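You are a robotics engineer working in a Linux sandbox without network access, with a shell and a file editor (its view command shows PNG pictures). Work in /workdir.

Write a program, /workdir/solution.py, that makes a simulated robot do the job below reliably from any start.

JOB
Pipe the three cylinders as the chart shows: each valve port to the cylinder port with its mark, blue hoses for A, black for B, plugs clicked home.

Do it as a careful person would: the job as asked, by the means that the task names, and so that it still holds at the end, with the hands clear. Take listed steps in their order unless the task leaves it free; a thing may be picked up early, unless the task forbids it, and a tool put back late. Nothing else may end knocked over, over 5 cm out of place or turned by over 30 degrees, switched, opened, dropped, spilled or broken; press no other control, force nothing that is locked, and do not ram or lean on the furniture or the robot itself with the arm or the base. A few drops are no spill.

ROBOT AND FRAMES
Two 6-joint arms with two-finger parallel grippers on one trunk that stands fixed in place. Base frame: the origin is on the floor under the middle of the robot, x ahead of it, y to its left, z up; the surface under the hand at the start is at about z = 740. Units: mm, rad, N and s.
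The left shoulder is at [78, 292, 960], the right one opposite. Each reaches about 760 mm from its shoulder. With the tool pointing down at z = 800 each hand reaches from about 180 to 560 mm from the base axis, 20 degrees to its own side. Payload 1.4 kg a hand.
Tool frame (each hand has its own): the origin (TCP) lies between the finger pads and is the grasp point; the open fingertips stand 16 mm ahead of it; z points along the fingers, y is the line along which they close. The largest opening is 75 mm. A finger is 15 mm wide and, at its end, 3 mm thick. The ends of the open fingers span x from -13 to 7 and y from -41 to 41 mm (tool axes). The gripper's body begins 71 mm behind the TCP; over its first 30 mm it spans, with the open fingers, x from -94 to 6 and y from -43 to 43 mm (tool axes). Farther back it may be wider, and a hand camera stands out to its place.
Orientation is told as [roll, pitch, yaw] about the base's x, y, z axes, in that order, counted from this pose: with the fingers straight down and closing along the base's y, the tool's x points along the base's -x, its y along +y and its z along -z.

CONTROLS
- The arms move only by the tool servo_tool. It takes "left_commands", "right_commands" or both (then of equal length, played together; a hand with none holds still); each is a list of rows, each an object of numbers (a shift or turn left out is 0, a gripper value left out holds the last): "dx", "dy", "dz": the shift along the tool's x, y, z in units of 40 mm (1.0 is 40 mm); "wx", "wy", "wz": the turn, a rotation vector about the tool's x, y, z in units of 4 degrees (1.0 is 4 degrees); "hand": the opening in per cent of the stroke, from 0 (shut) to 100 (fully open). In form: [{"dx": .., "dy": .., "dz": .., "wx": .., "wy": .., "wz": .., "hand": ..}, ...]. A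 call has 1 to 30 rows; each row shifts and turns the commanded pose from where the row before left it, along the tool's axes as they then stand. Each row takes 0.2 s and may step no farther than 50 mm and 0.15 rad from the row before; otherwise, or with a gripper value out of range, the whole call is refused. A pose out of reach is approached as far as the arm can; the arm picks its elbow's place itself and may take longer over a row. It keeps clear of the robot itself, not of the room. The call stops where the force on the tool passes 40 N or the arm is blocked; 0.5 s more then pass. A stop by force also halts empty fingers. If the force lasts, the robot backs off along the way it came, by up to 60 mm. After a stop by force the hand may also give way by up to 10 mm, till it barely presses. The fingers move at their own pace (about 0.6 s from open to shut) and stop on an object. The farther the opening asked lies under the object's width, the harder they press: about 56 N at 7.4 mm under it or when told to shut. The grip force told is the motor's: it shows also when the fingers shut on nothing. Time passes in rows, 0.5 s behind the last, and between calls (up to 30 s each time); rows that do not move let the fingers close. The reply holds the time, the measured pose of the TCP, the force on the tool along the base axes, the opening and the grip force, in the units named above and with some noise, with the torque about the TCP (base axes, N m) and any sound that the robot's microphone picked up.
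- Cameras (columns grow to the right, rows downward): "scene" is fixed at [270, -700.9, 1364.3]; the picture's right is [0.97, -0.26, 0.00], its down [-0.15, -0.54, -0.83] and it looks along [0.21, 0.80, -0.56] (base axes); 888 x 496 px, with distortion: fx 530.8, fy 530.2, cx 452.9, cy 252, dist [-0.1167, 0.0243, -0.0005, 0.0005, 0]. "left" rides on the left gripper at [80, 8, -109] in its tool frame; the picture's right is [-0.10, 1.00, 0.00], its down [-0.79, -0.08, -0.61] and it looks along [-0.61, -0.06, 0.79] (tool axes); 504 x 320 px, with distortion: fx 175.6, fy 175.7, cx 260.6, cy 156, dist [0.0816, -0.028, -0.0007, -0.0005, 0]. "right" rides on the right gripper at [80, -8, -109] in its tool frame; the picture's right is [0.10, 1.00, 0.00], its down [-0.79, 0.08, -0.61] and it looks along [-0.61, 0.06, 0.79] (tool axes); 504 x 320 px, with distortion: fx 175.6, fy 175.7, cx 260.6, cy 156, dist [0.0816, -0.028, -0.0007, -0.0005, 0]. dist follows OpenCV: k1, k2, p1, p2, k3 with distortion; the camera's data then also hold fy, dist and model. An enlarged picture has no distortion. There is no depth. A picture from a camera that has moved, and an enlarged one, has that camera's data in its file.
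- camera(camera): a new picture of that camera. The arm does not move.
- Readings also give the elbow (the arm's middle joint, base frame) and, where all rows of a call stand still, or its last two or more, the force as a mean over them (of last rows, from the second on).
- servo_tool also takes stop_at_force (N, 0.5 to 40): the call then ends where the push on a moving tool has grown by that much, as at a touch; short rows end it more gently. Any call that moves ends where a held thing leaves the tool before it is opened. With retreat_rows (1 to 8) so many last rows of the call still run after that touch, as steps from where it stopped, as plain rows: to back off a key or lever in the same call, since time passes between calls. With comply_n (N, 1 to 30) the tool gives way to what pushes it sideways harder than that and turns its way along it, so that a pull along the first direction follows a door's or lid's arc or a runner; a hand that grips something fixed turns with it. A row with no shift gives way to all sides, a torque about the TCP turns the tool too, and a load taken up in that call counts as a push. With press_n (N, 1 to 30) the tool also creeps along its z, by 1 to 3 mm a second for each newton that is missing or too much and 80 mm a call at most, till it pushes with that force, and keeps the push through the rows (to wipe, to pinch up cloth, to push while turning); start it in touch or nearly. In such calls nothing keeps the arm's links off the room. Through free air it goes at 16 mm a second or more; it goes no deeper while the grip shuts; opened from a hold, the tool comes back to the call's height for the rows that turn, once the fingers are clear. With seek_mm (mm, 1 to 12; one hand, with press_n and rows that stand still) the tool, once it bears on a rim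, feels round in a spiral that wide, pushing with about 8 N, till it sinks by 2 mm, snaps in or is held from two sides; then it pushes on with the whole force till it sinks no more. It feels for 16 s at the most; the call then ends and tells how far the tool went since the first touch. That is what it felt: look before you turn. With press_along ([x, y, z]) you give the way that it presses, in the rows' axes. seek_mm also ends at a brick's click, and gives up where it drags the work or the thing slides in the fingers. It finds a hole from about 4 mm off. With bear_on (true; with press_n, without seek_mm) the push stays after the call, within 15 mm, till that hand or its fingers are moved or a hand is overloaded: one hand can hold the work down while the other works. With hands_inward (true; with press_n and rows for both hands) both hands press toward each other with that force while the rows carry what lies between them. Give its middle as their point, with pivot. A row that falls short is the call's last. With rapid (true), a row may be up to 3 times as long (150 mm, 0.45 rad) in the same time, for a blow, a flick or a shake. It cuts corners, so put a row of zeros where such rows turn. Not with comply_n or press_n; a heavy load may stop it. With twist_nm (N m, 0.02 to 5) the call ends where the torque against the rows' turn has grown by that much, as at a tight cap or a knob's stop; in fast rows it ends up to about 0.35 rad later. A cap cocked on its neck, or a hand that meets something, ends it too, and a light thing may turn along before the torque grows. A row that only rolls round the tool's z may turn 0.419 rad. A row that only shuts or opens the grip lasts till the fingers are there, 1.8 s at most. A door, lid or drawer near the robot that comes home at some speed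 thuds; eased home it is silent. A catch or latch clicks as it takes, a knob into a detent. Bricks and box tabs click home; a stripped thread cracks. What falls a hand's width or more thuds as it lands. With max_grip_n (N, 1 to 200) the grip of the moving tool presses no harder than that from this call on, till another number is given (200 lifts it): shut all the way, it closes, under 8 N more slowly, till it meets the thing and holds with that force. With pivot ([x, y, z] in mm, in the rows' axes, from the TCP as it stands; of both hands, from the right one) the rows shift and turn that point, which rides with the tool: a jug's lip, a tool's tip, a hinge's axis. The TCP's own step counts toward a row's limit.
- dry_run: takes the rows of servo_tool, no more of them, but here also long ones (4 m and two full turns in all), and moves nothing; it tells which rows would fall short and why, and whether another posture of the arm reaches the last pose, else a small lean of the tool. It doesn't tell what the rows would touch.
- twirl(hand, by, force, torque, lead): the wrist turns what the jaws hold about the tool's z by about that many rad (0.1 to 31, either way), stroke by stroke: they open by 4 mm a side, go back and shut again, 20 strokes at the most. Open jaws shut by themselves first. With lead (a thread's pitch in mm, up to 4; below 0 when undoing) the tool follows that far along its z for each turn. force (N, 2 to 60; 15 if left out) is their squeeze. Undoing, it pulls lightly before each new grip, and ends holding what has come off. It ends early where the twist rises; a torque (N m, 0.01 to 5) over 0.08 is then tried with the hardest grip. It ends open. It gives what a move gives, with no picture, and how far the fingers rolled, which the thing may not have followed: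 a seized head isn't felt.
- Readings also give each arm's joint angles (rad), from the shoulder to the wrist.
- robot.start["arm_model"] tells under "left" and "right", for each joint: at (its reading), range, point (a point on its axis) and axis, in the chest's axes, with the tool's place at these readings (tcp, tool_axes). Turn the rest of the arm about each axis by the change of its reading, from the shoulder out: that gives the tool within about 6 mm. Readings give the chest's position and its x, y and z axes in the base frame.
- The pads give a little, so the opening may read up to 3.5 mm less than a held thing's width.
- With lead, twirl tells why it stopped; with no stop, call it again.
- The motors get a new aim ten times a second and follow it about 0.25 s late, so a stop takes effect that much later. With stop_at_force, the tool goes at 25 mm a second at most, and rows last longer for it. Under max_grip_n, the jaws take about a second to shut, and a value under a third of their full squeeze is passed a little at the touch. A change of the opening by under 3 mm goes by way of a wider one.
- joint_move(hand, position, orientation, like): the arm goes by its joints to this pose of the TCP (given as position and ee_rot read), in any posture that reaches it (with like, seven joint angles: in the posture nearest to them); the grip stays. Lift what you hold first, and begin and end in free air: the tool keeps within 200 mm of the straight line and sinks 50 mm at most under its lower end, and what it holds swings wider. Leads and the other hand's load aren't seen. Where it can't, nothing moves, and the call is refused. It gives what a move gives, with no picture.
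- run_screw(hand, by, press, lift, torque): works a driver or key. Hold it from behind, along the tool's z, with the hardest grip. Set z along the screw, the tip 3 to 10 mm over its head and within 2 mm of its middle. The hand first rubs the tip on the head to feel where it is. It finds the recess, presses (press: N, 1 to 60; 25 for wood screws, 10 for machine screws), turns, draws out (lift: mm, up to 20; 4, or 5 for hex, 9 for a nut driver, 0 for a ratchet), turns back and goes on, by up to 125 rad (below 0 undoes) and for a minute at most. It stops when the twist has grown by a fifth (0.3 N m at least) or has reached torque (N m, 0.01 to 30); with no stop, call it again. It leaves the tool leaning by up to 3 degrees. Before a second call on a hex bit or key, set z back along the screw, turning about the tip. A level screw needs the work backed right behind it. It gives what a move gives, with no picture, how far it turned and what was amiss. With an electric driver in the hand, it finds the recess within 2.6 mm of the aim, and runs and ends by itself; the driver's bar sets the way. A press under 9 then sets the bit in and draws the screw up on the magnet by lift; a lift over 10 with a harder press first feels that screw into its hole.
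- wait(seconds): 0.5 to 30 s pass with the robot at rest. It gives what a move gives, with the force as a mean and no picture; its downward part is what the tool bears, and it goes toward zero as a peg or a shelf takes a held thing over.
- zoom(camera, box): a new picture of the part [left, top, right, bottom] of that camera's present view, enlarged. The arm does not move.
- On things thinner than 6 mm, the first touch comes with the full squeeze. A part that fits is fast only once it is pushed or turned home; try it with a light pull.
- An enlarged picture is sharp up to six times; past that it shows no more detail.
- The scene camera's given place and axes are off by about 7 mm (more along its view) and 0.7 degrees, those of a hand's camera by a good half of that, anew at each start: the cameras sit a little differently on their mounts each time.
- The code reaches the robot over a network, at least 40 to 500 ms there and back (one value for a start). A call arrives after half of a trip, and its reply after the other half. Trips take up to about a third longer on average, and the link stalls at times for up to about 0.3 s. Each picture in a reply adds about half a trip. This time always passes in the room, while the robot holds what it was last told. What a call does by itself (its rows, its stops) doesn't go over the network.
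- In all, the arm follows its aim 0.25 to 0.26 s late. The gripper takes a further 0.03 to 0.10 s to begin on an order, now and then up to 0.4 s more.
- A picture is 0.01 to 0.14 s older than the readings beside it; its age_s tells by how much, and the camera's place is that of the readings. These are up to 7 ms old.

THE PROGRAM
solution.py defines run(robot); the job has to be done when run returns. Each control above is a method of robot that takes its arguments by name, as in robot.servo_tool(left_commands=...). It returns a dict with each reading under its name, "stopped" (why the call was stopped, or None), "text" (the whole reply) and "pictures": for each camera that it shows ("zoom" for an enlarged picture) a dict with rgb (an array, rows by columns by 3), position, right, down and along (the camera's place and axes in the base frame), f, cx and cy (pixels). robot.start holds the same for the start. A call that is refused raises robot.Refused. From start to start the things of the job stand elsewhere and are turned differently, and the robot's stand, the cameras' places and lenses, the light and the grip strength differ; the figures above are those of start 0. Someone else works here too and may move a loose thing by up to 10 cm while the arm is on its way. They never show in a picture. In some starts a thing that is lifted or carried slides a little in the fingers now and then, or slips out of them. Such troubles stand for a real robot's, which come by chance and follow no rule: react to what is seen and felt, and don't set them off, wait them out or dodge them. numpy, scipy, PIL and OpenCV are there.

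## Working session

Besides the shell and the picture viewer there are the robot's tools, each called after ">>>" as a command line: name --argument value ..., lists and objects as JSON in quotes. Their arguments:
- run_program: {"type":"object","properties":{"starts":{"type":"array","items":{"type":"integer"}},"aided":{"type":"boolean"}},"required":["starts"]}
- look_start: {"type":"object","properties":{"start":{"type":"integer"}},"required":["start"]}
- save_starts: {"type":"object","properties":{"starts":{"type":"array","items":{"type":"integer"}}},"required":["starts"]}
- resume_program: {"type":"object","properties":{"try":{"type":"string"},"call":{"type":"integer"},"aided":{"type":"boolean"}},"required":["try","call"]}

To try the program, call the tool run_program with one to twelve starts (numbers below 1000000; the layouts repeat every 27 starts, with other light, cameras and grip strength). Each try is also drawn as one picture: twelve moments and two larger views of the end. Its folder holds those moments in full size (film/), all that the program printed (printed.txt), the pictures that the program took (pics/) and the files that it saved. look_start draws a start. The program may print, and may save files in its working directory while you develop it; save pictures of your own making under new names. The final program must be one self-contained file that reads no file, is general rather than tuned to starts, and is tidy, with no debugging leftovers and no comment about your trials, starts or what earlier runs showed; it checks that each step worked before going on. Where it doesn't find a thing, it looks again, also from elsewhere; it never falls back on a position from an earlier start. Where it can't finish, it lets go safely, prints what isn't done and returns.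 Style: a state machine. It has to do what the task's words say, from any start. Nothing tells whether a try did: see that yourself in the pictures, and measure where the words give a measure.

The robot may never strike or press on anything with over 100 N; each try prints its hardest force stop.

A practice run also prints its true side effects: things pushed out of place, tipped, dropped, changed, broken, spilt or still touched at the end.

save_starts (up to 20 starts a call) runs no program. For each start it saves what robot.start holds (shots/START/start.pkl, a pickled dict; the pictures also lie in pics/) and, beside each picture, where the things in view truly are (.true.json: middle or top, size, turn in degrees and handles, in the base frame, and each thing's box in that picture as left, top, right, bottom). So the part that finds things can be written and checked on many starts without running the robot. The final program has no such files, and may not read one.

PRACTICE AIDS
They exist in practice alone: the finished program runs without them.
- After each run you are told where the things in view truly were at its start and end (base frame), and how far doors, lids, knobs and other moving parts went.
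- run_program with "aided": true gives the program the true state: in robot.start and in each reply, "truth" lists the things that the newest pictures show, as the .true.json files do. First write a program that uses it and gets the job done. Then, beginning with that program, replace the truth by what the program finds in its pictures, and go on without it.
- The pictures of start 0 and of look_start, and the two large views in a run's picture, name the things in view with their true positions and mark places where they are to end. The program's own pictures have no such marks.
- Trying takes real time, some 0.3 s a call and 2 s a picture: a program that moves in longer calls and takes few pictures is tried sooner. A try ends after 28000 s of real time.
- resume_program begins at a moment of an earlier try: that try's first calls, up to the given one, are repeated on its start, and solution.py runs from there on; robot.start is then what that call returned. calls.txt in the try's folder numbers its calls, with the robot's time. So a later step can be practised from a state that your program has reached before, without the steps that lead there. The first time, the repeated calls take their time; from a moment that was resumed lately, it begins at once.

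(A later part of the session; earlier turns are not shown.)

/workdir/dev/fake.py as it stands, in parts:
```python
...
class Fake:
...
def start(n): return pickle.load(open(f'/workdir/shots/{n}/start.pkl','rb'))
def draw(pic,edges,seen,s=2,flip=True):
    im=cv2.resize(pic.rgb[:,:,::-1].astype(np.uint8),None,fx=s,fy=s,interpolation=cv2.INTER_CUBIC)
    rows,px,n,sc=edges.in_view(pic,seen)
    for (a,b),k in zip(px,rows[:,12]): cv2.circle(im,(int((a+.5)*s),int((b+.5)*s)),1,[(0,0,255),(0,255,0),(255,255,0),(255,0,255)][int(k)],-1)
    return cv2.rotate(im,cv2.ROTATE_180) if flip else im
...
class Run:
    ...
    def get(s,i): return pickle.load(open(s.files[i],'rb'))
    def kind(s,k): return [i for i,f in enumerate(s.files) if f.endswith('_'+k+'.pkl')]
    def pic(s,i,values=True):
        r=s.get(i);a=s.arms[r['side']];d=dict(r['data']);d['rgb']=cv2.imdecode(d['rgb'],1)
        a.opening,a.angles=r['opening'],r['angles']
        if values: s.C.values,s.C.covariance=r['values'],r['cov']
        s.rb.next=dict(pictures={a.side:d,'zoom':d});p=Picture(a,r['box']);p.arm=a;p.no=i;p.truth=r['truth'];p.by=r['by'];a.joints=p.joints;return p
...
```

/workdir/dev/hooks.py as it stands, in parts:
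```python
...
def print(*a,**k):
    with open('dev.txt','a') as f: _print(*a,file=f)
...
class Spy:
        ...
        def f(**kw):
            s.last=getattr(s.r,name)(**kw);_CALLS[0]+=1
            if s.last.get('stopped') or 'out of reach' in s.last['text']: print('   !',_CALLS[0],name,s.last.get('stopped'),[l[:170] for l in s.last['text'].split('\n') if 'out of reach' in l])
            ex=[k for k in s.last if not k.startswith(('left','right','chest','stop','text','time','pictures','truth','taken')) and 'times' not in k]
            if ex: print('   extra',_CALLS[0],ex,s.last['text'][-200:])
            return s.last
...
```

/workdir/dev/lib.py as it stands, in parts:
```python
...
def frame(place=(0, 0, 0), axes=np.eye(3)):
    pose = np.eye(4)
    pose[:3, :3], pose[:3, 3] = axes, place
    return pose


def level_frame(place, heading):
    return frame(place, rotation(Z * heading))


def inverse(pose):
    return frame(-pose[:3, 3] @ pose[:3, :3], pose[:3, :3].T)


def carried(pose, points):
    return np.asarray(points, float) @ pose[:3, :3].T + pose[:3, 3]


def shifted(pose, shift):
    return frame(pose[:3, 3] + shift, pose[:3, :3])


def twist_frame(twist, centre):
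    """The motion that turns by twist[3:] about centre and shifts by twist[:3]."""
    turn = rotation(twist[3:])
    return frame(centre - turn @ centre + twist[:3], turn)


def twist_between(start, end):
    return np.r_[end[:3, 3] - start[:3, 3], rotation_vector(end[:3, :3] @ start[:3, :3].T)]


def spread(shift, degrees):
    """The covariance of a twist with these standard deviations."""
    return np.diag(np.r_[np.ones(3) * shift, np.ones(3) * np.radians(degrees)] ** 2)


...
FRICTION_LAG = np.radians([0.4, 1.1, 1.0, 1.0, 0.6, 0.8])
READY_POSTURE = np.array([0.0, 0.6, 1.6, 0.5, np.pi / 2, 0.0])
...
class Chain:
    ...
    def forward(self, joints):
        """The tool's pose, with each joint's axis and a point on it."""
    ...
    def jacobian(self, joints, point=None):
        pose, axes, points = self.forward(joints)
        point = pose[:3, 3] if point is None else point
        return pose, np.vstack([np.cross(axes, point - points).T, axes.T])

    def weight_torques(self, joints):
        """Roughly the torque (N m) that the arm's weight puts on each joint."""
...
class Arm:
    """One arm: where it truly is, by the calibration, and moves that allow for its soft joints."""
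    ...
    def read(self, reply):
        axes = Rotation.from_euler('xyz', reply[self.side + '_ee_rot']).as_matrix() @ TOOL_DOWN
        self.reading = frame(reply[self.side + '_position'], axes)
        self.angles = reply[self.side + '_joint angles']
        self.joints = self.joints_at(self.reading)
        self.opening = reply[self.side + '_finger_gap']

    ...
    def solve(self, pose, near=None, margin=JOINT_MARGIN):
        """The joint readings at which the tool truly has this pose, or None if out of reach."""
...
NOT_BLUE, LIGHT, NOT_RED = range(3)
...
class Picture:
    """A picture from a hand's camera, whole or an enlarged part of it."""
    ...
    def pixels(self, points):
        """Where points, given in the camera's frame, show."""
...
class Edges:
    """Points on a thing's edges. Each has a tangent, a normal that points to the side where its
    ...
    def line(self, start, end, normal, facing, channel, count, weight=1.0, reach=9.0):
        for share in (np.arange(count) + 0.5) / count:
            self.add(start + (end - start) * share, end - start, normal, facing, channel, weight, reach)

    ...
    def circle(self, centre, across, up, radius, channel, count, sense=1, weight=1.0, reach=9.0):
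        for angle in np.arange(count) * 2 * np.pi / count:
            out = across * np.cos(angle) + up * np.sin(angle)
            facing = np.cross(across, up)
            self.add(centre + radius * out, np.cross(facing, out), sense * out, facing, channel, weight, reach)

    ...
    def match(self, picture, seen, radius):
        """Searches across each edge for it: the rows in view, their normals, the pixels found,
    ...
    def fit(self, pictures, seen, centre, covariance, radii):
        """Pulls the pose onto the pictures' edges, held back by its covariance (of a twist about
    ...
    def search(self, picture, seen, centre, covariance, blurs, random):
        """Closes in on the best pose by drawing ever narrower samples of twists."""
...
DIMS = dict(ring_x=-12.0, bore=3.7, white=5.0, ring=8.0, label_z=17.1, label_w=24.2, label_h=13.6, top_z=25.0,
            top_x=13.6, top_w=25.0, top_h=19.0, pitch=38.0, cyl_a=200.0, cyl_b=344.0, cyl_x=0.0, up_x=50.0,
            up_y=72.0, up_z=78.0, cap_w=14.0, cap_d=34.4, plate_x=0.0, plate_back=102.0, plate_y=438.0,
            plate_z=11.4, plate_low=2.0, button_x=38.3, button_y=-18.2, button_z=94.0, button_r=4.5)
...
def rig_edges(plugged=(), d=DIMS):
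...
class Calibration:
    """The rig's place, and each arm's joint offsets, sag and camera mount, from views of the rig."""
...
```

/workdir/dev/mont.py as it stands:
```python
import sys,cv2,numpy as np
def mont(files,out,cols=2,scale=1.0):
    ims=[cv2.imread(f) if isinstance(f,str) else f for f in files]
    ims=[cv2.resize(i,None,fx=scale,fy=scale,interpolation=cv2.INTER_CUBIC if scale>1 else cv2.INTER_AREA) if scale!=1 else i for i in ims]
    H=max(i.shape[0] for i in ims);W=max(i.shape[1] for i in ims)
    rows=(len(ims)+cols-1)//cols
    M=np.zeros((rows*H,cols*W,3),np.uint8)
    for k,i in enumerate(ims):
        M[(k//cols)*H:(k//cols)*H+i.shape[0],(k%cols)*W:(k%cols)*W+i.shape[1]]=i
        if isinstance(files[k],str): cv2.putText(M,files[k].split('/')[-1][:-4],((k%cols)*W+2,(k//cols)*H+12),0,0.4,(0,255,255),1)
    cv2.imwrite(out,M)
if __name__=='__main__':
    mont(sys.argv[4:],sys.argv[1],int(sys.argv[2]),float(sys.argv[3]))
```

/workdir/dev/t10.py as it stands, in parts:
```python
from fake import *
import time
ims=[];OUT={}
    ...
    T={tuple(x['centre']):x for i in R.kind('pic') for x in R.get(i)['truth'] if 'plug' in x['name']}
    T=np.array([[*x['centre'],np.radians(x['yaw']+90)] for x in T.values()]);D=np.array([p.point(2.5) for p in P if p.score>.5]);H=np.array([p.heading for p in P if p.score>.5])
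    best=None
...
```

View /workdir/v/a.png

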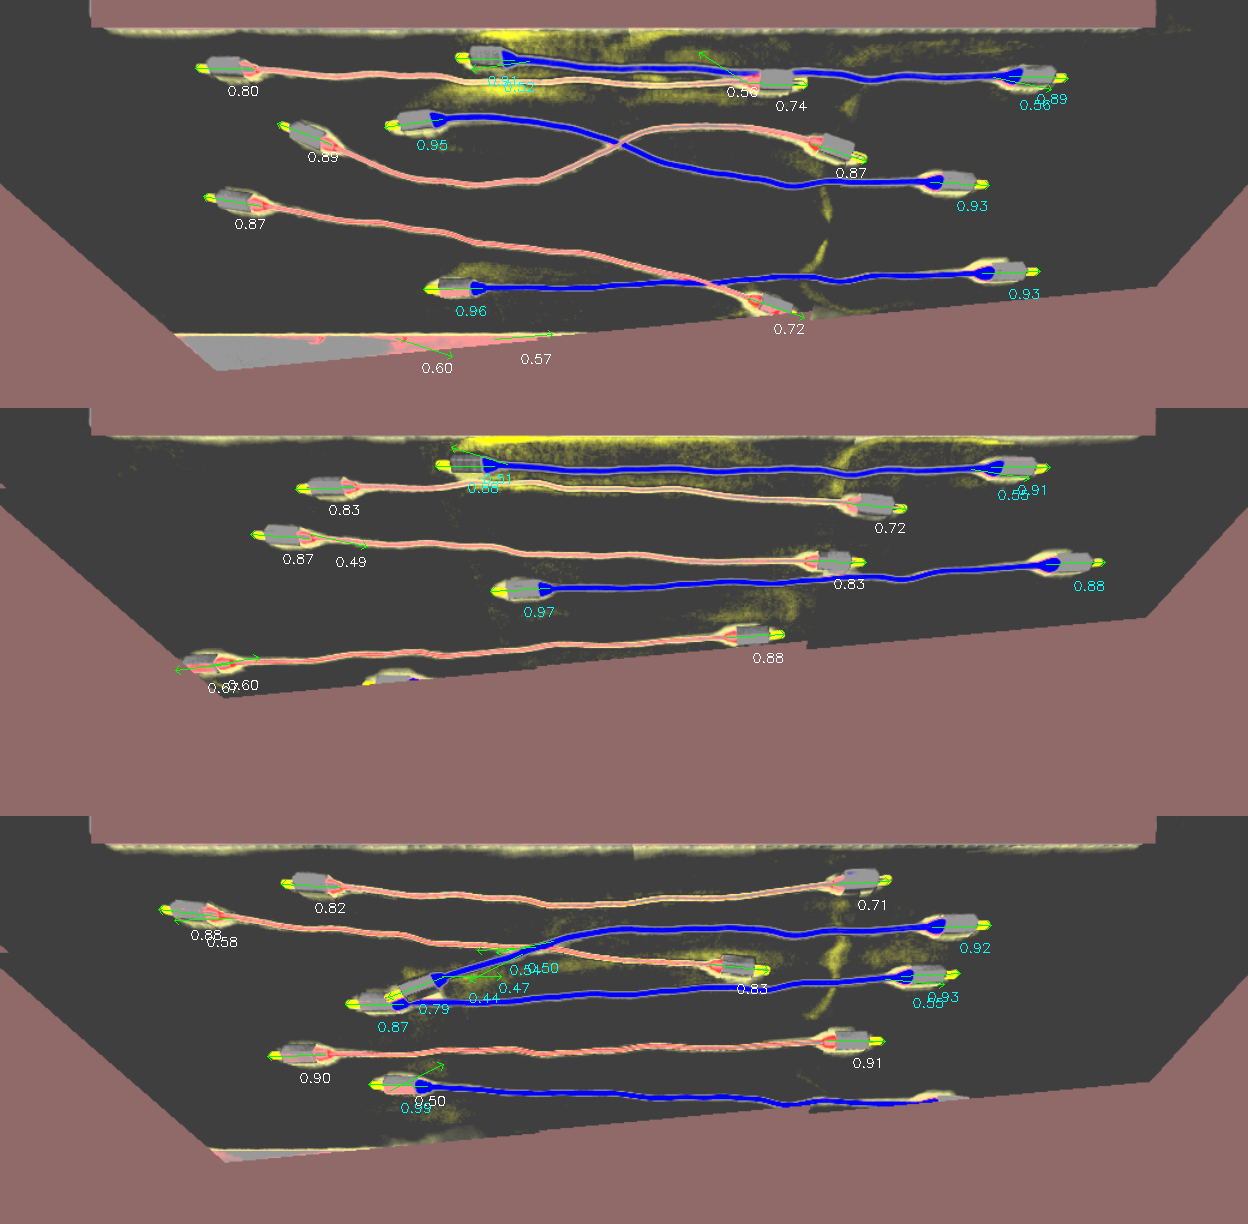

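```bash
cd /workdir/dev; sed -i 's/p.score>.5/p.score>.78/g' t10.py; python3 t10.py | grep true | cut -c1-80; cat > t11.py <<'EOF'
from fake import *
OUT=pickle.load(open('/workdir/v/rigtrue.pkl','rb'))
for n in('016_start1','015_*'):
    R=Run(n);o,k=OUT[n];G=level_frame((o.real,o.imag,740),np.angle(k))
    for i in R.kind('loc'):
        l=R.get(i);p=R.pic(l['nos'][0]);a=p.arm;T=a.chain.forward(p.joints)[0];true=G@l['camera']@inverse(a.mount)
        tw=twist_between(T,true);print(a.side[0],np.degrees(p.joints).round(0),'base',tw[:3],np.degrees(tw[3:]),'tool',tw[:3]@T[:3,:3],np.degrees(tw[3:])@T[:3,:3])
EOF
python3 - <<'EOF'
import numpy as np
exec(open('t11.py').read().replace('from fake import *','from fake import *\nnp.set_printoptions(precision=1)'))
EOF
```

```text
  true rig (466.2-150.3j) yaw 0.08 scale 0.9859 rms 1.5 0.9 head [-1.  1. -0. -1
  true rig (466.7-100.6j) yaw -0.10 scale 0.9853 rms 0.9 0.4 head [-0. -0. -1.  
  true rig (465.9-100.6j) yaw -0.03 scale 0.9851 rms 1.1 0.8 head [-0.  0. -0. -
  true rig (465.4-100.9j) yaw -0.07 scale 0.9834 rms 0.8 0.7 head [-0.  0.  1.  
  true rig (515.6-100.3j) yaw -0.17 scale 0.9853 rms 0.7 0.9 head [-0.  1. -1. -
r [ 30.  18.  83.  61. 100.  29.] base [  0.3 -20.4 -17.1] [-3.6 10.5  1.9] tool [  5.5 -20.6  16. ] [ 2.7 10.5 -3. ]
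r [-16.  -9. 134.  18.  84. -13.] base [  6.   16.3 -29.5] [ 3.6 10.1  2.7] tool [13.  18.3 25.9] [-4.5 10.1 -0.7]
r [-19. -13. 132.  31. 107.  35.] base [  6.7  17.2 -27.5] [4.7 9.8 2.2] tool [24.8 12.8 17.9] [ 3.9  9.4 -4.4]
r [ 23. -18. 135.  30.  73. -36.] base [ -3.2 -14.6 -26.7] [-2.6  9.8  2. ] tool [27.6 -0.7 13.2] [-7.6  6.6  2.1]
r [ 31.   6. 123.  14. 108.  29.] base [  5.3 -20.4 -30.3] [-4.4 10.4  2.5] tool [ 13.5 -22.3  26.2] [ 2.6 10.4 -4.5]
r [ 23.  10.  99.  34. 103.  21.] base [  1.5 -12.2 -30.4] [-3.  10.4  2.8] tool [ 17.  -13.7  24.5] [ 1.3 10.4 -3.9]
r [ 22.   5. 118.  16.  93.   3.] base [  1.2 -11.2 -33.5] [-3.1 10.7  2.7] tool [ 23.4 -10.8  24.2] [-2.  11.1 -2. ]
r [36.  8. 85. 69. 98. 38.] base [  2.8 -24.7 -15.9] [-4.6 10.1  1.9] tool [  1.  -25.8  14.4] [ 4.4 10.  -2.7]
l [ 50.  25.  72.  70. 105.  47.] base [ 3.4  1.2 -3. ] [ 2.7  0.7 -2.5] tool [-2.2  1.2  3.9] [-1.7  0.7  3.3]
l [ 23.  -1. 127.  24. 101.  22.] base [ 1.7 -3.  -4.8] [ 2.1  1.4 -2.6] tool [ 1.2 -2.9  5. ] [-0.5  1.4  3.3]
l [ 25.   2. 119.  52. 114.  81.] base [ 3.5 -2.2 -1.8] [ 1.9  1.9 -2.3] tool [ 0.8 -4.1  1.8] [-1.4 -0.5  3.2]
l [ 50.  13. 108.  28.  82. -11.] base [ 0.8  3.8 -5.1] [ 2.5 -0.5 -2. ] tool [5.3 2.6 2.6] [-0.3  2.1  2.5]
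l [ 50.  38.  80.  39. 112.  48.] base [ 2.   0.4 -4.2] [ 3.2  0.8 -2.6] tool [0.4 0.6 4.6] [-1.4  0.8  3.8]
l [ 42.  45.  48.  63. 108.  41.] base [ 0.4 -1.5 -4.6] [ 2.9  0.5 -2.5] tool [ 2.  -1.2  4.2] [-1.3  0.6  3.6]
l [ 43.  34.  81.  35. 100.  23.] base [ 1.9  1.6 -6.3] [ 3.1  0.6 -2.2] tool [2.1 2.4 6. ] [-1.3  1.7  3.2]
r [ 30.  18.  83.  61. 100.  29.] base [-9.6  7.8  5.1] [ 2.3 -3.6 -0.1] tool [ 7.2  7.8 -8. ] [-2.2 -3.6  0.9]
r [-24.   8. 120.  28.  79. -21.] base [-7.9 -6.7  7. ] [-1.7 -4.   0.2] tool [ 4.  -6.5 -9.9] [ 1.4 -4.  -1. ]
r [-24.   5. 119.  38. 103.  28.] base [-5.2  0.5  5.2] [-1.4 -4.2 -0.3] tool [ 1.4 -4.2 -6. ] [-2.3 -3.6  1.3]
r [  6.  -5. 127.  46.  65. -55.] base [-3.  -5.3  4.9] [ 0.2 -5.1 -0.4] tool [ 3.2  0.8 -7.1] [ 4.1 -2.3 -1.8]
r [ 18.  12. 120.  24.  99.  15.] base [-8.7  3.   7.3] [ 1.5 -4.  -0. ] tool [  4.6   2.8 -10.5] [-1.3 -4.   0.8]
r [12. 19. 90. 48. 96. 10.] base [-9.1  3.2  6.5] [ 1.1 -4.5  0.1] tool [ 5.6  3.1 -9.7] [-1.  -4.6  0.4]
r [ 10.  14. 110.  31.  85.  -9.] base [-7.7  0.   7.8] [ 0.6 -4.3  0.1] tool [  3.2   2.7 -10.1] [ 0.8 -4.3 -0.5]
r [27.  3. 94. 81. 94. 27.] base [-7.7  8.1  3.3] [ 2.2 -3.8 -0.2] tool [ 7.4  8.  -4.2] [-2.1 -3.8  0.5]
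l [ 30.  10. 117.  27. 105.  28.] base [-0.9  1.1  1.3] [ 0.4  1.  -1.7] tool [ 0.2  1.1 -1.6] [0.5 1.  1.7]
l [ 34.  11. 110.  58. 116.  91.] base [-2.1 -2.2  1.4] [ 0.2  1.7 -0.3] tool [ 2.1  0.5 -2.6] [-1.2  0.8  1. ]
l [55. 22. 96. 31. 86. -8.] base [0.  1.9 0.6] [ 0.7 -0.3 -1.4] tool [ 1.2  0.9 -1.3] [0.2 0.5 1.5]
l [ 53.  51.  58.  52. 114.  51.] base [-2.9  0.7 -1.4] [ 1.2  1.2 -1.7] tool [ 3.1  0.9 -0.3] [-0.2  1.2  2.1]
l [ 47.  46.  62.  45. 104.  26.] base [-2.3  0.7 -2.1] [ 1.3  0.8 -1.8] tool [ 3.1 -0.1  0.6] [0.1 1.2 2. ]
```

```bash
cd /workdir/dev; cat > ba3.py <<'EOF'
from fake import *
import lib
def load(names,maxn=99):
    V=[]
    for n in names:
        R=Run(n)
        for i in R.kind('loc')[:maxn]:
            l=R.get(i)
            if l['camera'] is None: continue
            ps=[R.pic(k) for k in l['nos']]
            for p in ps: p.rgb=None
            V.append(dict(run=n,R=R,ps=ps,seen=inverse(l['camera']),arm=ps[0].arm,q=ps[0].joints,plugged=l.get('plugged',())))
    return V
def ba(V,d,fixed=('pitch',),radii=(3,2,2,1.5,1.2,1.2)):
    keys=[k for k in d if k not in fixed];off=np.zeros(4)
    for radius in radii:
        E=rig_edges((),d);dP=np.array([(rig_edges((),{**d,k:d[k]+.01}).rows[:,:3]-E.rows[:,:3])/.01 for k in keys]);idx={r.tobytes():i for i,r in enumerate(E.rows)}
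        n=len(keys)+4;N=np.eye(n)*.05;b=np.zeros(n);res=[]
        for v in V:
            c=inverse(v['seen'])[:3,3];v['seen'],v['info'],cnt,sh=E.fit(v['ps'],v['seen'],c,spread(10,3),(radius,));seen=v['seen'];A=[];r=[];W=[]
            for p in v['ps']:
                rows,nm,found,good,scale=E.match(p,seen,radius);ii=[idx[x.tobytes()] for x in rows];P=rows[:,:3];noise=np.hypot(.6,.3*scale)
                ac=[(p.pixels(carried(seen,P+.1*e))*nm).sum(1) for e in(np.zeros(3),X,Y,Z)];miss=(found*nm).sum(1)-ac[0];sl=10*(np.array(ac[1:])-ac[0]).T
                o=np.zeros((len(P),4));k=0 if np.any(p.dist) else 2;o[:,k:k+2]=nm
                A.append(np.c_[(dP[:,ii]*sl).sum(2).T,o,sl,np.cross(P-c,sl)]);r.append(miss);W.append(good*(rows[:,13]/noise)**2/(1+(miss/np.maximum(noise,radius*scale/3))**2));res+=list(np.abs(miss/noise)[good])
            A=np.vstack(A);r=np.concatenate(r);W=np.concatenate(W);H=A.T@(A*W[:,None]);g=A.T@(W*r);S=H[:n,n:]@np.linalg.inv(H[n:,n:]);N+=H[:n,:n]-S@H[n:,:n];b+=g[:n]-S@g[n:]
        x=np.linalg.solve(N,b);d={**d,**{k:d[k]+x[j] for j,k in enumerate(keys)}};off+=x[-4:]
        for v in V:
            for p in v['ps']: p.middle=p.middle+(x[-4:-2] if np.any(p.dist) else x[-2:])
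        print(radius,np.median(res).round(3),off)
    return d
if __name__=='__main__':
    V=load(('015_*','016_start1','016_start22','016_start2','016_start13'))
    d=ba(V,dict(DIMS));print({k:round(float(v),2) for k,v in d.items()})
    pickle.dump((d,[dict(run=v['run'],side=v['arm'].side,q=v['q'],cam=inverse(v['seen']),info=v['info']) for v in V]),open('/workdir/v/ba3.pkl','wb'))
EOF
python3 ba3.py; cat > t12.py <<'EOF'
from fake import *
from scipy.optimize import least_squares
d,V=pickle.load(open('/workdir/v/ba3.pkl','rb'));OUT=pickle.load(open('/workdir/v/rigtrue.pkl','rb'))
for n in OUT:
    R=Run(n);o,k=OUT[n]
    for h in('right','left'):
        a=R.arms[h];W=[v for v in V if v['run']==n and v['side']==h];Q=spread(.4,.12)
        L=[np.linalg.cholesky(np.linalg.inv(np.linalg.inv(v['info'])+Q)).T for v in W]
        def res(x,raw=False):
            G=frame(np.array([o.real,o.imag,740])+x[18:21]);r=[]
            for v,l in zip(W,L):
                q=v['q'];c=inverse(G)@a.chain.forward(q+x[:6]+x[6:12]*a.chain.weight_torques(q))[0]@twist_frame(x[12:18],a.mount[:3,3])@a.mount
                m=v['cam'].copy();m[:3,3]*=1+x[21];t=twist_between(c,m);r.append(t*[1,1,1,57,57,57] if raw else l@t)
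            return np.array(r) if raw else np.r_[np.concatenate(r),x/np.r_[[.05]*6,[.003]*3,[.012]*3,[2.5]*3,[.006]*3,[30]*3,.02]]
        s=least_squares(res,np.zeros(22),x_scale='jac');x=s.x
        print(n[-3:],h[0],'chi %.1f'%(2*s.cost/len(W)/6),'off',np.degrees(x[:6]).round(1),'sag',np.degrees(x[7:11]),'mnt',x[12:15].round(1),'base',x[18:21].round(1),'sc %.1f%%'%(100*x[21]),res(x,1).std(0))
EOF
python3 t12.py
```

```text
3 0.567 [-0.05 -0.21 -0.16 -0.59]
2 0.496 [-0.08 -0.22 -0.26 -0.61]
2 0.481 [-0.1  -0.23 -0.31 -0.66]
1.5 0.473 [-0.1  -0.26 -0.32 -0.72]
1.2 0.473 [-0.1  -0.28 -0.32 -0.79]
1.2 0.474 [-0.1  -0.3  -0.32 -0.83]
{'ring_x': -11.91, 'bore': 3.79, 'white': 4.92, 'ring': 7.89, 'label_z': 17.19, 'label_w': 24.13, 'label_h': 13.36, 'top_z': 25.4, 'top_x': 12.12, 'top_w': 24.31, 'top_h': 17.03, 'pitch': 38.0, 'cyl_a': 199.54, 'cyl_b': 343.61, 'cyl_x': -0.02, 'up_x': 49.71, 'up_y': 72.01, 'up_z': 77.92, 'cap_w': 13.89, 'cap_d': 34.03, 'plate_x': 1.7, 'plate_back': 103.7, 'plate_y': 439.01, 'plate_z': 10.86, 'plate_low': 1.25, 'button_x': 37.98, 'button_y': -18.08, 'button_z': 94.52, 'button_r': 4.12}
5_* r chi 2.4 off [-0.2 -0.6  0.5 -4.9 -0.3 -0. ] sag [ 0.03 -0.07  0.02  0.86] mnt [ 9.3  0.3 -0.9] base [22.3  1.9 -6.3] sc 1.4% [0.91 1.14 0.63 0.2  0.21 0.24]
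5_* l chi 1.6 off [ 0.3 -0.9 -0.3 -0.3 -0.6 -1.5] sag [0.08 0.13 0.13 0.77] mnt [ 0.2 -0.4 -0.7] base [-2.3 -1.5 -0.3] sc -0.1% [1.1  1.69 0.37 0.22 0.12 0.52]
rt1 r chi 2.7 off [ 0.2 -1.   0.6  9.9 -2.2 -1.3] sag [ 0.03 -0.01  0.55  0.83] mnt [2.1 4.4 6.6] base [-41.9   8.    7.3] sc 0.8% [1.07 1.36 0.86 0.17 0.23 0.28]
rt1 l chi 2.5 off [ 0.4 -0.8 -0.5  1.6  1.2 -2.4] sag [0.05 0.13 0.1  0.77] mnt [ 2.  -3.7 -0.2] base [-6.9  2.2  3.4] sc 0.7% [1.28 1.16 0.49 0.2  0.26 0.36]
t22 r chi 3.2 off [ 0.6 -0.2 -0.1 -1.4  2.3 -0.4] sag [-0.02 -0.09  0.27  0.76] mnt [-0.9  1.   5. ] base [10.9 -0.8 -0.5] sc 1.3% [0.71 0.98 0.56 0.37 0.12 0.25]
t22 l chi 2.0 off [-0.3 -0.1 -0.4  1.4 -1.2  2.2] sag [0.03 0.07 0.37 1.11] mnt [ 4.9  2.1 -0.9] base [-5.2 -4.4  0.1] sc 0.7% [1.08 0.86 0.48 0.16 0.21 0.29]
rt2 r chi 2.4 off [-0.2 -0.4  0.5  0.7 -1.5 -1.2] sag [ 0.01 -0.08  0.34  0.87] mnt [4.9 3.8 2.6] base [-0.6  4.2 -3.2] sc 1.1% [0.79 0.97 0.6  0.28 0.17 0.23]
rt2 l chi 1.9 off [ 0.6 -1.  -0.4 -1.5  1.6  0.5] sag [0.06 0.11 0.24 0.69] mnt [-1.4  0.9  0.9] base [5.9 1.8 7.4] sc 0.3% [1.18 1.07 0.5  0.15 0.18 0.37]
t13 r chi 3.5 off [-0.   0.1  0.4 -2.2 -0.  -1.2] sag [-0.   -0.08 -0.1   0.55] mnt [-0.8 -0.8  3. ] base [12.7  2.6 -7.7] sc 1.5% [0.9  1.21 0.47 0.34 0.18 0.32]
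t13 l chi 1.8 off [ 0.5 -1.7 -0.4 -1.6  1.4  0.6] sag [0.1  0.08 0.13 1.09] mnt [ 1.7 -2.3  1.6] base [11.1 -0.8 -1. ] sc 1.1% [1.07 1.52 0.46 0.14 0.23 0.36]
```

```bash
cd /workdir/dev; cat > t13.py <<'EOF'
from fake import *
d,V=pickle.load(open('/workdir/v/ba3.pkl','rb'));OUT=pickle.load(open('/workdir/v/rigtrue.pkl','rb'))
S=[]
for n in OUT:
    R=Run(n);o,k=OUT[n];MV=pickle.load(open(R.dir+'/moves.pkl','rb'))
    for h in('right','left'):
        a=R.arms[h];W=[v for v in V if v['run']==n and v['side']==h]
        for v in W:
            m=min((m for m in MV if m['side']==h),key=lambda m:np.abs(m['q']-v['q']).sum());v['way']=np.clip((m['aims'][-1]-m['q'])/FRICTION_LAG,-1,1);v['g']=a.chain.weight_torques(v['q'])
        S.append((a,np.array([o.real,o.imag,740]),W))
def fit(feats,own,show=False):
    # feats shared by all arms, own per arm: name -> (function, sigma)
    ns=6*len(feats)+1;no=15+6*len(own);x=np.zeros(ns+no*len(S))
    sig=np.r_[np.concatenate([[s]*6 for f,s in feats.values()]+[[.02]]),np.tile(np.r_[[.08]*6,[2.5]*3,[.006]*3,[30]*3,np.concatenate([[s]*6 for f,s in own.values()]+[[]])],len(S))]
    for it in range(4):
        N=np.diag(sig**-2.);b=-N@x;res=[];chi=0;ld=0
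        for m,(a,o,W) in enumerate(S):
            y=x[ns+no*m:][:no]
            for v in W:
                F=np.array([f(v) for f,s in feats.values()]).reshape(-1,6);O=np.array([f(v) for f,s in own.values()]).reshape(-1,6)
                q=v['q']+y[:6]+(F*x[:ns-1].reshape(-1,6)).sum(0)+(O*y[15:].reshape(-1,6)).sum(0);T=a.chain.forward(q)[0];c=T@twist_frame(y[6:12],a.mount[:3,3])@a.mount;J=a.chain.jacobian(q,c[:3,3])[1]
                mm=v['cam'].copy();mm[:3,3]*=1+x[ns-1];t=twist_between(shifted(c,-o-y[12:15]),mm);A=np.zeros((6,len(x)))
                A[:,:ns]=np.c_[np.hstack([J*f for f in F]+[np.zeros((6,0))]),-np.r_[mm[:3,3],0,0,0]];A[:,ns+no*m:ns+no*(m+1)]=np.c_[J,np.kron(np.eye(2),T[:3,:3]),-np.eye(6)[:,:3],np.hstack([J*f for f in O]+[np.zeros((6,0))])]
                w=np.linalg.inv(np.linalg.inv(v['info'])+spread(.4,.12));N+=A.T@w@A;b+=A.T@w@t;res.append(t*[1,1,1,57,57,57]);chi+=t@w@t
        x=x+np.linalg.solve(N,b)
    print(list(feats),list(own),'evid %.0f'%(chi+((x/sig)**2).sum()+np.linalg.slogdet(N*np.outer(sig,sig))[1]),np.array(res).std(0),'scale %.2f%%'%(100*x[ns-1]))
    if show:
        print(np.degrees(x[:ns-1].reshape(-1,6)))
        for m in range(len(S)): y=x[ns+no*m:][:no];print(np.degrees(y[:6]).round(1),y[6:9].round(1),y[12:15].round(1),np.degrees(y[15:]).round(1))
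g=(lambda v:v['g'],.01);way=(lambda v:v['way'],.005);sg=(lambda v:np.tanh(v['g']/.1),.005);gain=(lambda v:v['q']-READY_POSTURE,.01)
fit(dict(g=g),{});fit(dict(g=g,way=way),{});fit(dict(g=g,sg=sg),{});fit(dict(g=g,way=way,sg=sg),{},1);fit(dict(g=g,way=way,sg=sg),dict(gain=gain));fit(dict(g=g,way=way,sg=sg),dict(g=(g[0],.002)));fit(dict(g=g,way=way,sg=sg),dict(way=(way[0],.0015)))
EOF
python3 t13.py
```

```text
['g'] [] evid 1983 [1.   1.27 0.6  0.25 0.21 0.33] scale 0.78%
['g', 'way'] [] evid 1847 [0.92 1.25 0.61 0.25 0.2  0.29] scale 0.76%
['g', 'sg'] [] evid 1986 [1.   1.27 0.6  0.25 0.21 0.33] scale 0.78%
['g', 'way', 'sg'] [] evid 1850 [0.92 1.25 0.61 0.25 0.2  0.29] scale 0.76%
[[ 0.    0.02  0.06  0.44  1.66  0.  ]
 [-0.14 -0.05 -0.02  0.03 -0.02  0.08]
 [ 0.   -0.01 -0.01  0.    0.04  0.  ]]
[-0.1 -0.6  0.1 -5.1 -0.3 -0. ] [ 8.  -0.1  0. ] [21.1  1.1 -5.2] []
[-0.   0.4  0.2 -1.2 -0.6 -1.8] [ 0.4 -1.1 -0.2] [ 1.9 -2.7 -7.5] []
[ 0.2 -0.7  0.1 10.  -2.2 -1.3] [1.9 4.4 7.9] [-40.8   8.    5.9] []
[ 0.2 -0.2 -0.4  1.4  1.1 -2.5] [ 2.5 -4.3  2.7] [-4.8  1.3 -0.5] []
[ 0.6 -0.6 -0.8 -1.4  2.3 -0.4] [-2.2  0.8  5.6] [10.3 -1.8  1. ] []
[-0.3  0.1 -0.4  1.3 -1.1  2.2] [5.2 1.8 1.3] [-4.2 -4.8 -2.6] []
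[-0.1 -0.5 -0.2  0.7 -1.5 -1.2] [3.9 3.7 3.4] [-0.8  3.7 -2.8] []
[ 0.4 -0.2 -0.3 -1.7  1.6  0.4] [-0.5  0.3  4. ] [9.  0.8 1.4] []
[-0.  -0.4 -0.1 -2.4 -0.1 -1.2] [-2.1 -0.8  3.7] [10.9  1.3 -5.5] []
[ 0.1  0.1 -1.4 -1.6  1.3  0.3] [ 1.9 -3.   2.5] [15.  -0.4 -2.9] []
['g', 'way', 'sg'] ['gain'] evid 1912 [0.89 1.25 0.57 0.25 0.18 0.25] scale 0.97%
['g', 'way', 'sg'] ['g'] evid 1863 [0.96 1.27 0.61 0.25 0.2  0.29] scale 0.83%
['g', 'way', 'sg'] ['way'] evid 1894 [0.92 1.26 0.59 0.25 0.2  0.29] scale 0.76%
```

```bash
cd /workdir/dev; cat > t14.py <<'EOF'
from fake import *
def finger_edges(opening,d):
    e=Edges()
    for s in(1,-1):
        P=lambda x,y,z:np.array([x,s*(opening/2+y),z])
        e.line(P(7,d['o0'],14),P(7,d['o1'],-14),s*Y,X,LIGHT,10)
        e.line(P(d['f0'],0,12),P(d['f1'],0,-10),-X,-s*Y,LIGHT,10)
        e.line(P(7,0.5,d['tip']),P(7,2.5,d['tip']),Z,X,LIGHT,2)
    return e
d=dict(o0=3.5,o1=13,f0=-5,f1=-24,tip=16);V=[]
for n in range(27):
    rb=Fake(start(n));C=Calibration()
    for h in('left','right'):
        a=Arm(rb,h,C);p=Picture(a);p.hidden[:]=0;V.append([p,a,inverse(a.mount)])
rnd=np.random.default_rng(0)
for it,radius in enumerate((4,3,2,2,1.5,1.5)):
    keys=list(d);N=np.eye(5)*.01;b=np.zeros(5);T=[]
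    for v in V:
        p,a,seen=v;E=finger_edges(a.opening,d);s0=inverse(a.mount)
        if it<3: seen=E.search(p,s0,np.zeros(3),spread(3,.05),(3,2.5,2,1.5,1.5),rnd)
        seen,info,cnt,sh=E.fit([p],seen,np.zeros(3),spread(3,.05),(radius,radius));v[2]=seen;t=(a.mount@seen)[:3,3];T.append([*t,sh])
        if sh<.6: continue
        dP=np.array([(finger_edges(a.opening,{**d,k:d[k]+.01}).rows[:,:3]-E.rows[:,:3])/.01 for k in keys]);idx={r.tobytes():i for i,r in enumerate(E.rows)}
        rows,nm,found,good,scale=E.match(p,seen,radius);ii=[idx[x.tobytes()] for x in rows];P=rows[:,:3]
        ac=[(p.pixels(carried(seen,P+.1*e))*nm).sum(1) for e in(np.zeros(3),X,Y,Z)];miss=(found*nm).sum(1)-ac[0];sl=10*(np.array(ac[1:])-ac[0]).T
        A=np.c_[(dP[:,ii]*sl).sum(2).T,sl];W=good/.25/(1+(miss/.6)**2);H=A.T@(A*W[:,None]);g=A.T@(W*miss);H[5:,5:]+=np.eye(3)/6;g[5:]-=t/6;S=H[:5,5:]@np.linalg.inv(H[5:,5:]);N+=H[:5,:5]-S@H[5:,:5];b+=g[:5]-S@g[5:]
    x=np.linalg.solve(N,b);d={k:d[k]+x[j] for j,k in enumerate(keys)};T=np.array(T);print({k:round(float(v),2) for k,v in d.items()},T[T[:,3]>.6].mean(0),T[T[:,3]>.6].std(0),(T[:,3]>.6).sum())
print(T[[2,3,8,9]])
ims=[]
for v in V[:6]: ims.append(draw(v[0],finger_edges(v[1].opening,d),v[2],5,False)[600:1100,850:1750])
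mont(ims,'/workdir/v/a.png',3,.6)
EOF
python3 t14.py
```

```text
{'o0': 0.52, 'o1': 7.56, 'f0': -5.0, 'f1': -24.0, 'tip': 14.71} [-7.17  4.87 10.69  0.65] [0.91 1.5  2.67 0.02] 2
{'o0': 1.57, 'o1': 7.26, 'f0': -5.69, 'f1': -22.85, 'tip': 12.49} [ 1.89  0.53 -4.72  0.82] [3.12 2.6  3.23 0.08] 50
{'o0': 1.9, 'o1': 7.15, 'f0': -6.65, 'f1': -24.02, 'tip': 12.87} [0.42 0.48 0.16 0.93] [3.15 2.64 3.41 0.07] 53
{'o0': 1.95, 'o1': 7.08, 'f0': -7.17, 'f1': -23.83, 'tip': 12.99} [0.3  0.47 0.19 0.94] [3.16 2.65 3.54 0.07] 53
{'o0': 1.97, 'o1': 7.06, 'f0': -7.47, 'f1': -24.28, 'tip': 13.02} [0.32 0.47 0.08 0.96] [3.16 2.66 3.59 0.07] 53
{'o0': 1.97, 'o1': 7.06, 'f0': -7.45, 'f1': -24.18, 'tip': 13.0} [0.34 0.47 0.01 0.95] [3.16 2.66 3.62 0.07] 53
[[ 0.77  5.13 -0.49  1.  ]
 [-0.22 -4.69 -2.38  0.92]
 [ 1.47  0.94  1.82  1.  ]
 [ 1.88 -4.18 -8.89  0.67]]
```

View /workdir/v/a.png

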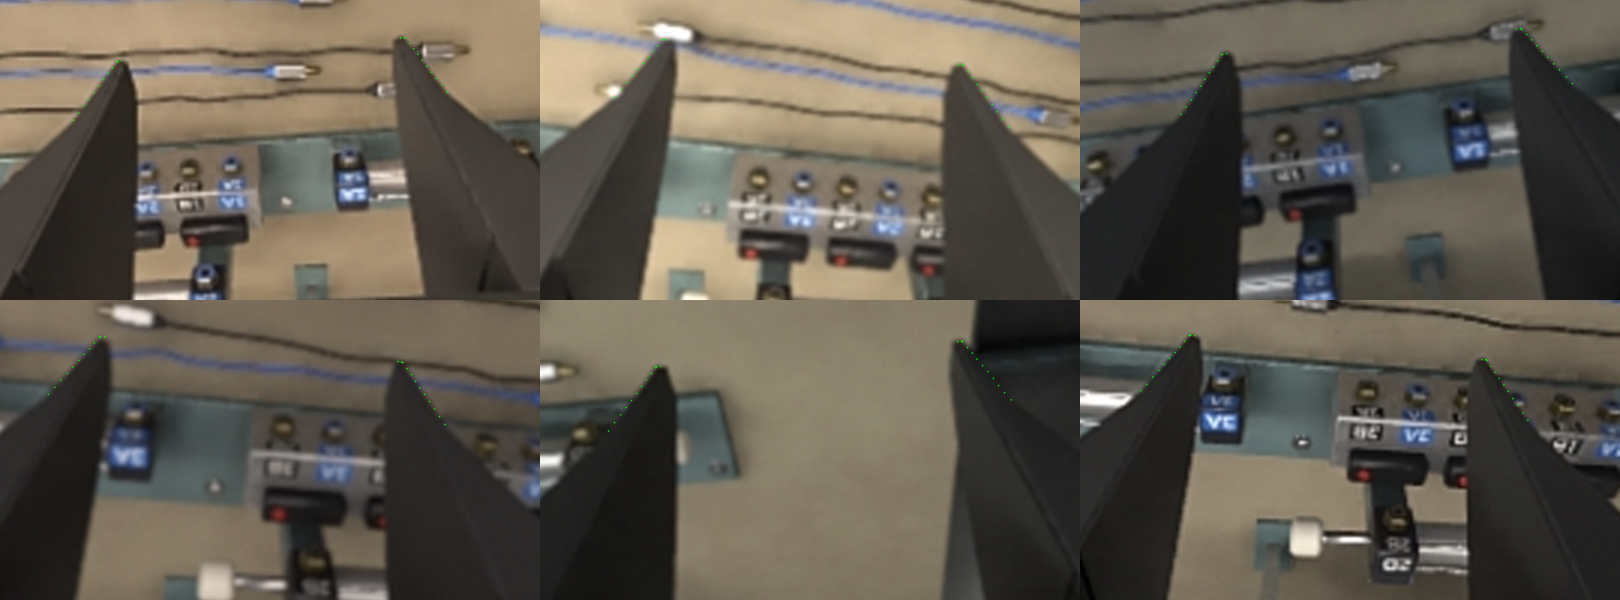

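```bash
cd /workdir/dev; sed -i "s/e.line(P(d\['f0'\],0,12),P(d\['f1'\],0,-10),-X,-s\*Y,LIGHT,10)/e.line(P(-6,d['f0'],11),P(-33,d['f1'],-20),-s*Y,-s*Y,LIGHT,10)/; s/d=dict(o0=3.5,o1=13,f0=-5,f1=-24,tip=16)/d=dict(o0=2,o1=7,f0=0,f1=0,tip=13)/" t14.py; python3 t14.py | tail -6
```

```text
{'o0': 1.7, 'o1': 6.83, 'f0': -0.8, 'f1': 0.35, 'tip': 12.45} [0.54 0.59 0.11 0.92] [3.2  2.6  3.39 0.05] 54
{'o0': 1.7, 'o1': 6.83, 'f0': -0.8, 'f1': 0.35, 'tip': 12.45} [0.52 0.59 0.11 0.92] [3.2  2.6  3.39 0.05] 54
[[ 1.1   5.18 -0.66  0.93]
 [ 0.71 -4.75 -4.88  0.86]
 [ 1.62  0.75  2.23  0.95]
 [-4.95  0.11  1.76  0.77]]
```

```bash
cd /workdir/dev; cat > t15.py <<'EOF'
from fake import *
exec(open('t14.py').read().split("d=dict")[0].split('\n',1)[1])
rb=Fake(start(10));a=Arm(rb,'right',Calibration());p=Picture(a);p.hidden[:]=0;d=dict(o0=1.7,o1=6.83,f0=-.8,f1=.35,tip=12.45)
E=finger_edges(75,d);seen=E.fit([p],E.search(p,inverse(a.mount),np.zeros(3),spread(3,.05),(3,2.5,2,1.5),np.random.default_rng(0)),np.zeros(3),spread(3,.05),(2,1.5))[0]
s=3;im=cv2.resize(np.clip(p.rgb[:,:,::-1]*1.6,0,255).astype(np.uint8),None,fx=s,fy=s,interpolation=cv2.INTER_CUBIC)
for z in range(10,-75,-10):
    for t in range(0,35,5):
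        for sg in(1,-1):
            u=(p.pixels(carried(seen,[7,sg*(37.5+t),z]))+.5)*s;cv2.circle(im,(int(u[0]),int(u[1])),2,(0,255,0) if t%10==0 else (0,0,255),-1)
    cv2.putText(im,str(z),(int(u[0])-35,int(u[1])),0,.5,(0,255,255),1)
cv2.imwrite('/workdir/v/a.png',im[380:,100:1400])
EOF
python3 t15.py
```

```text
(no output)
```

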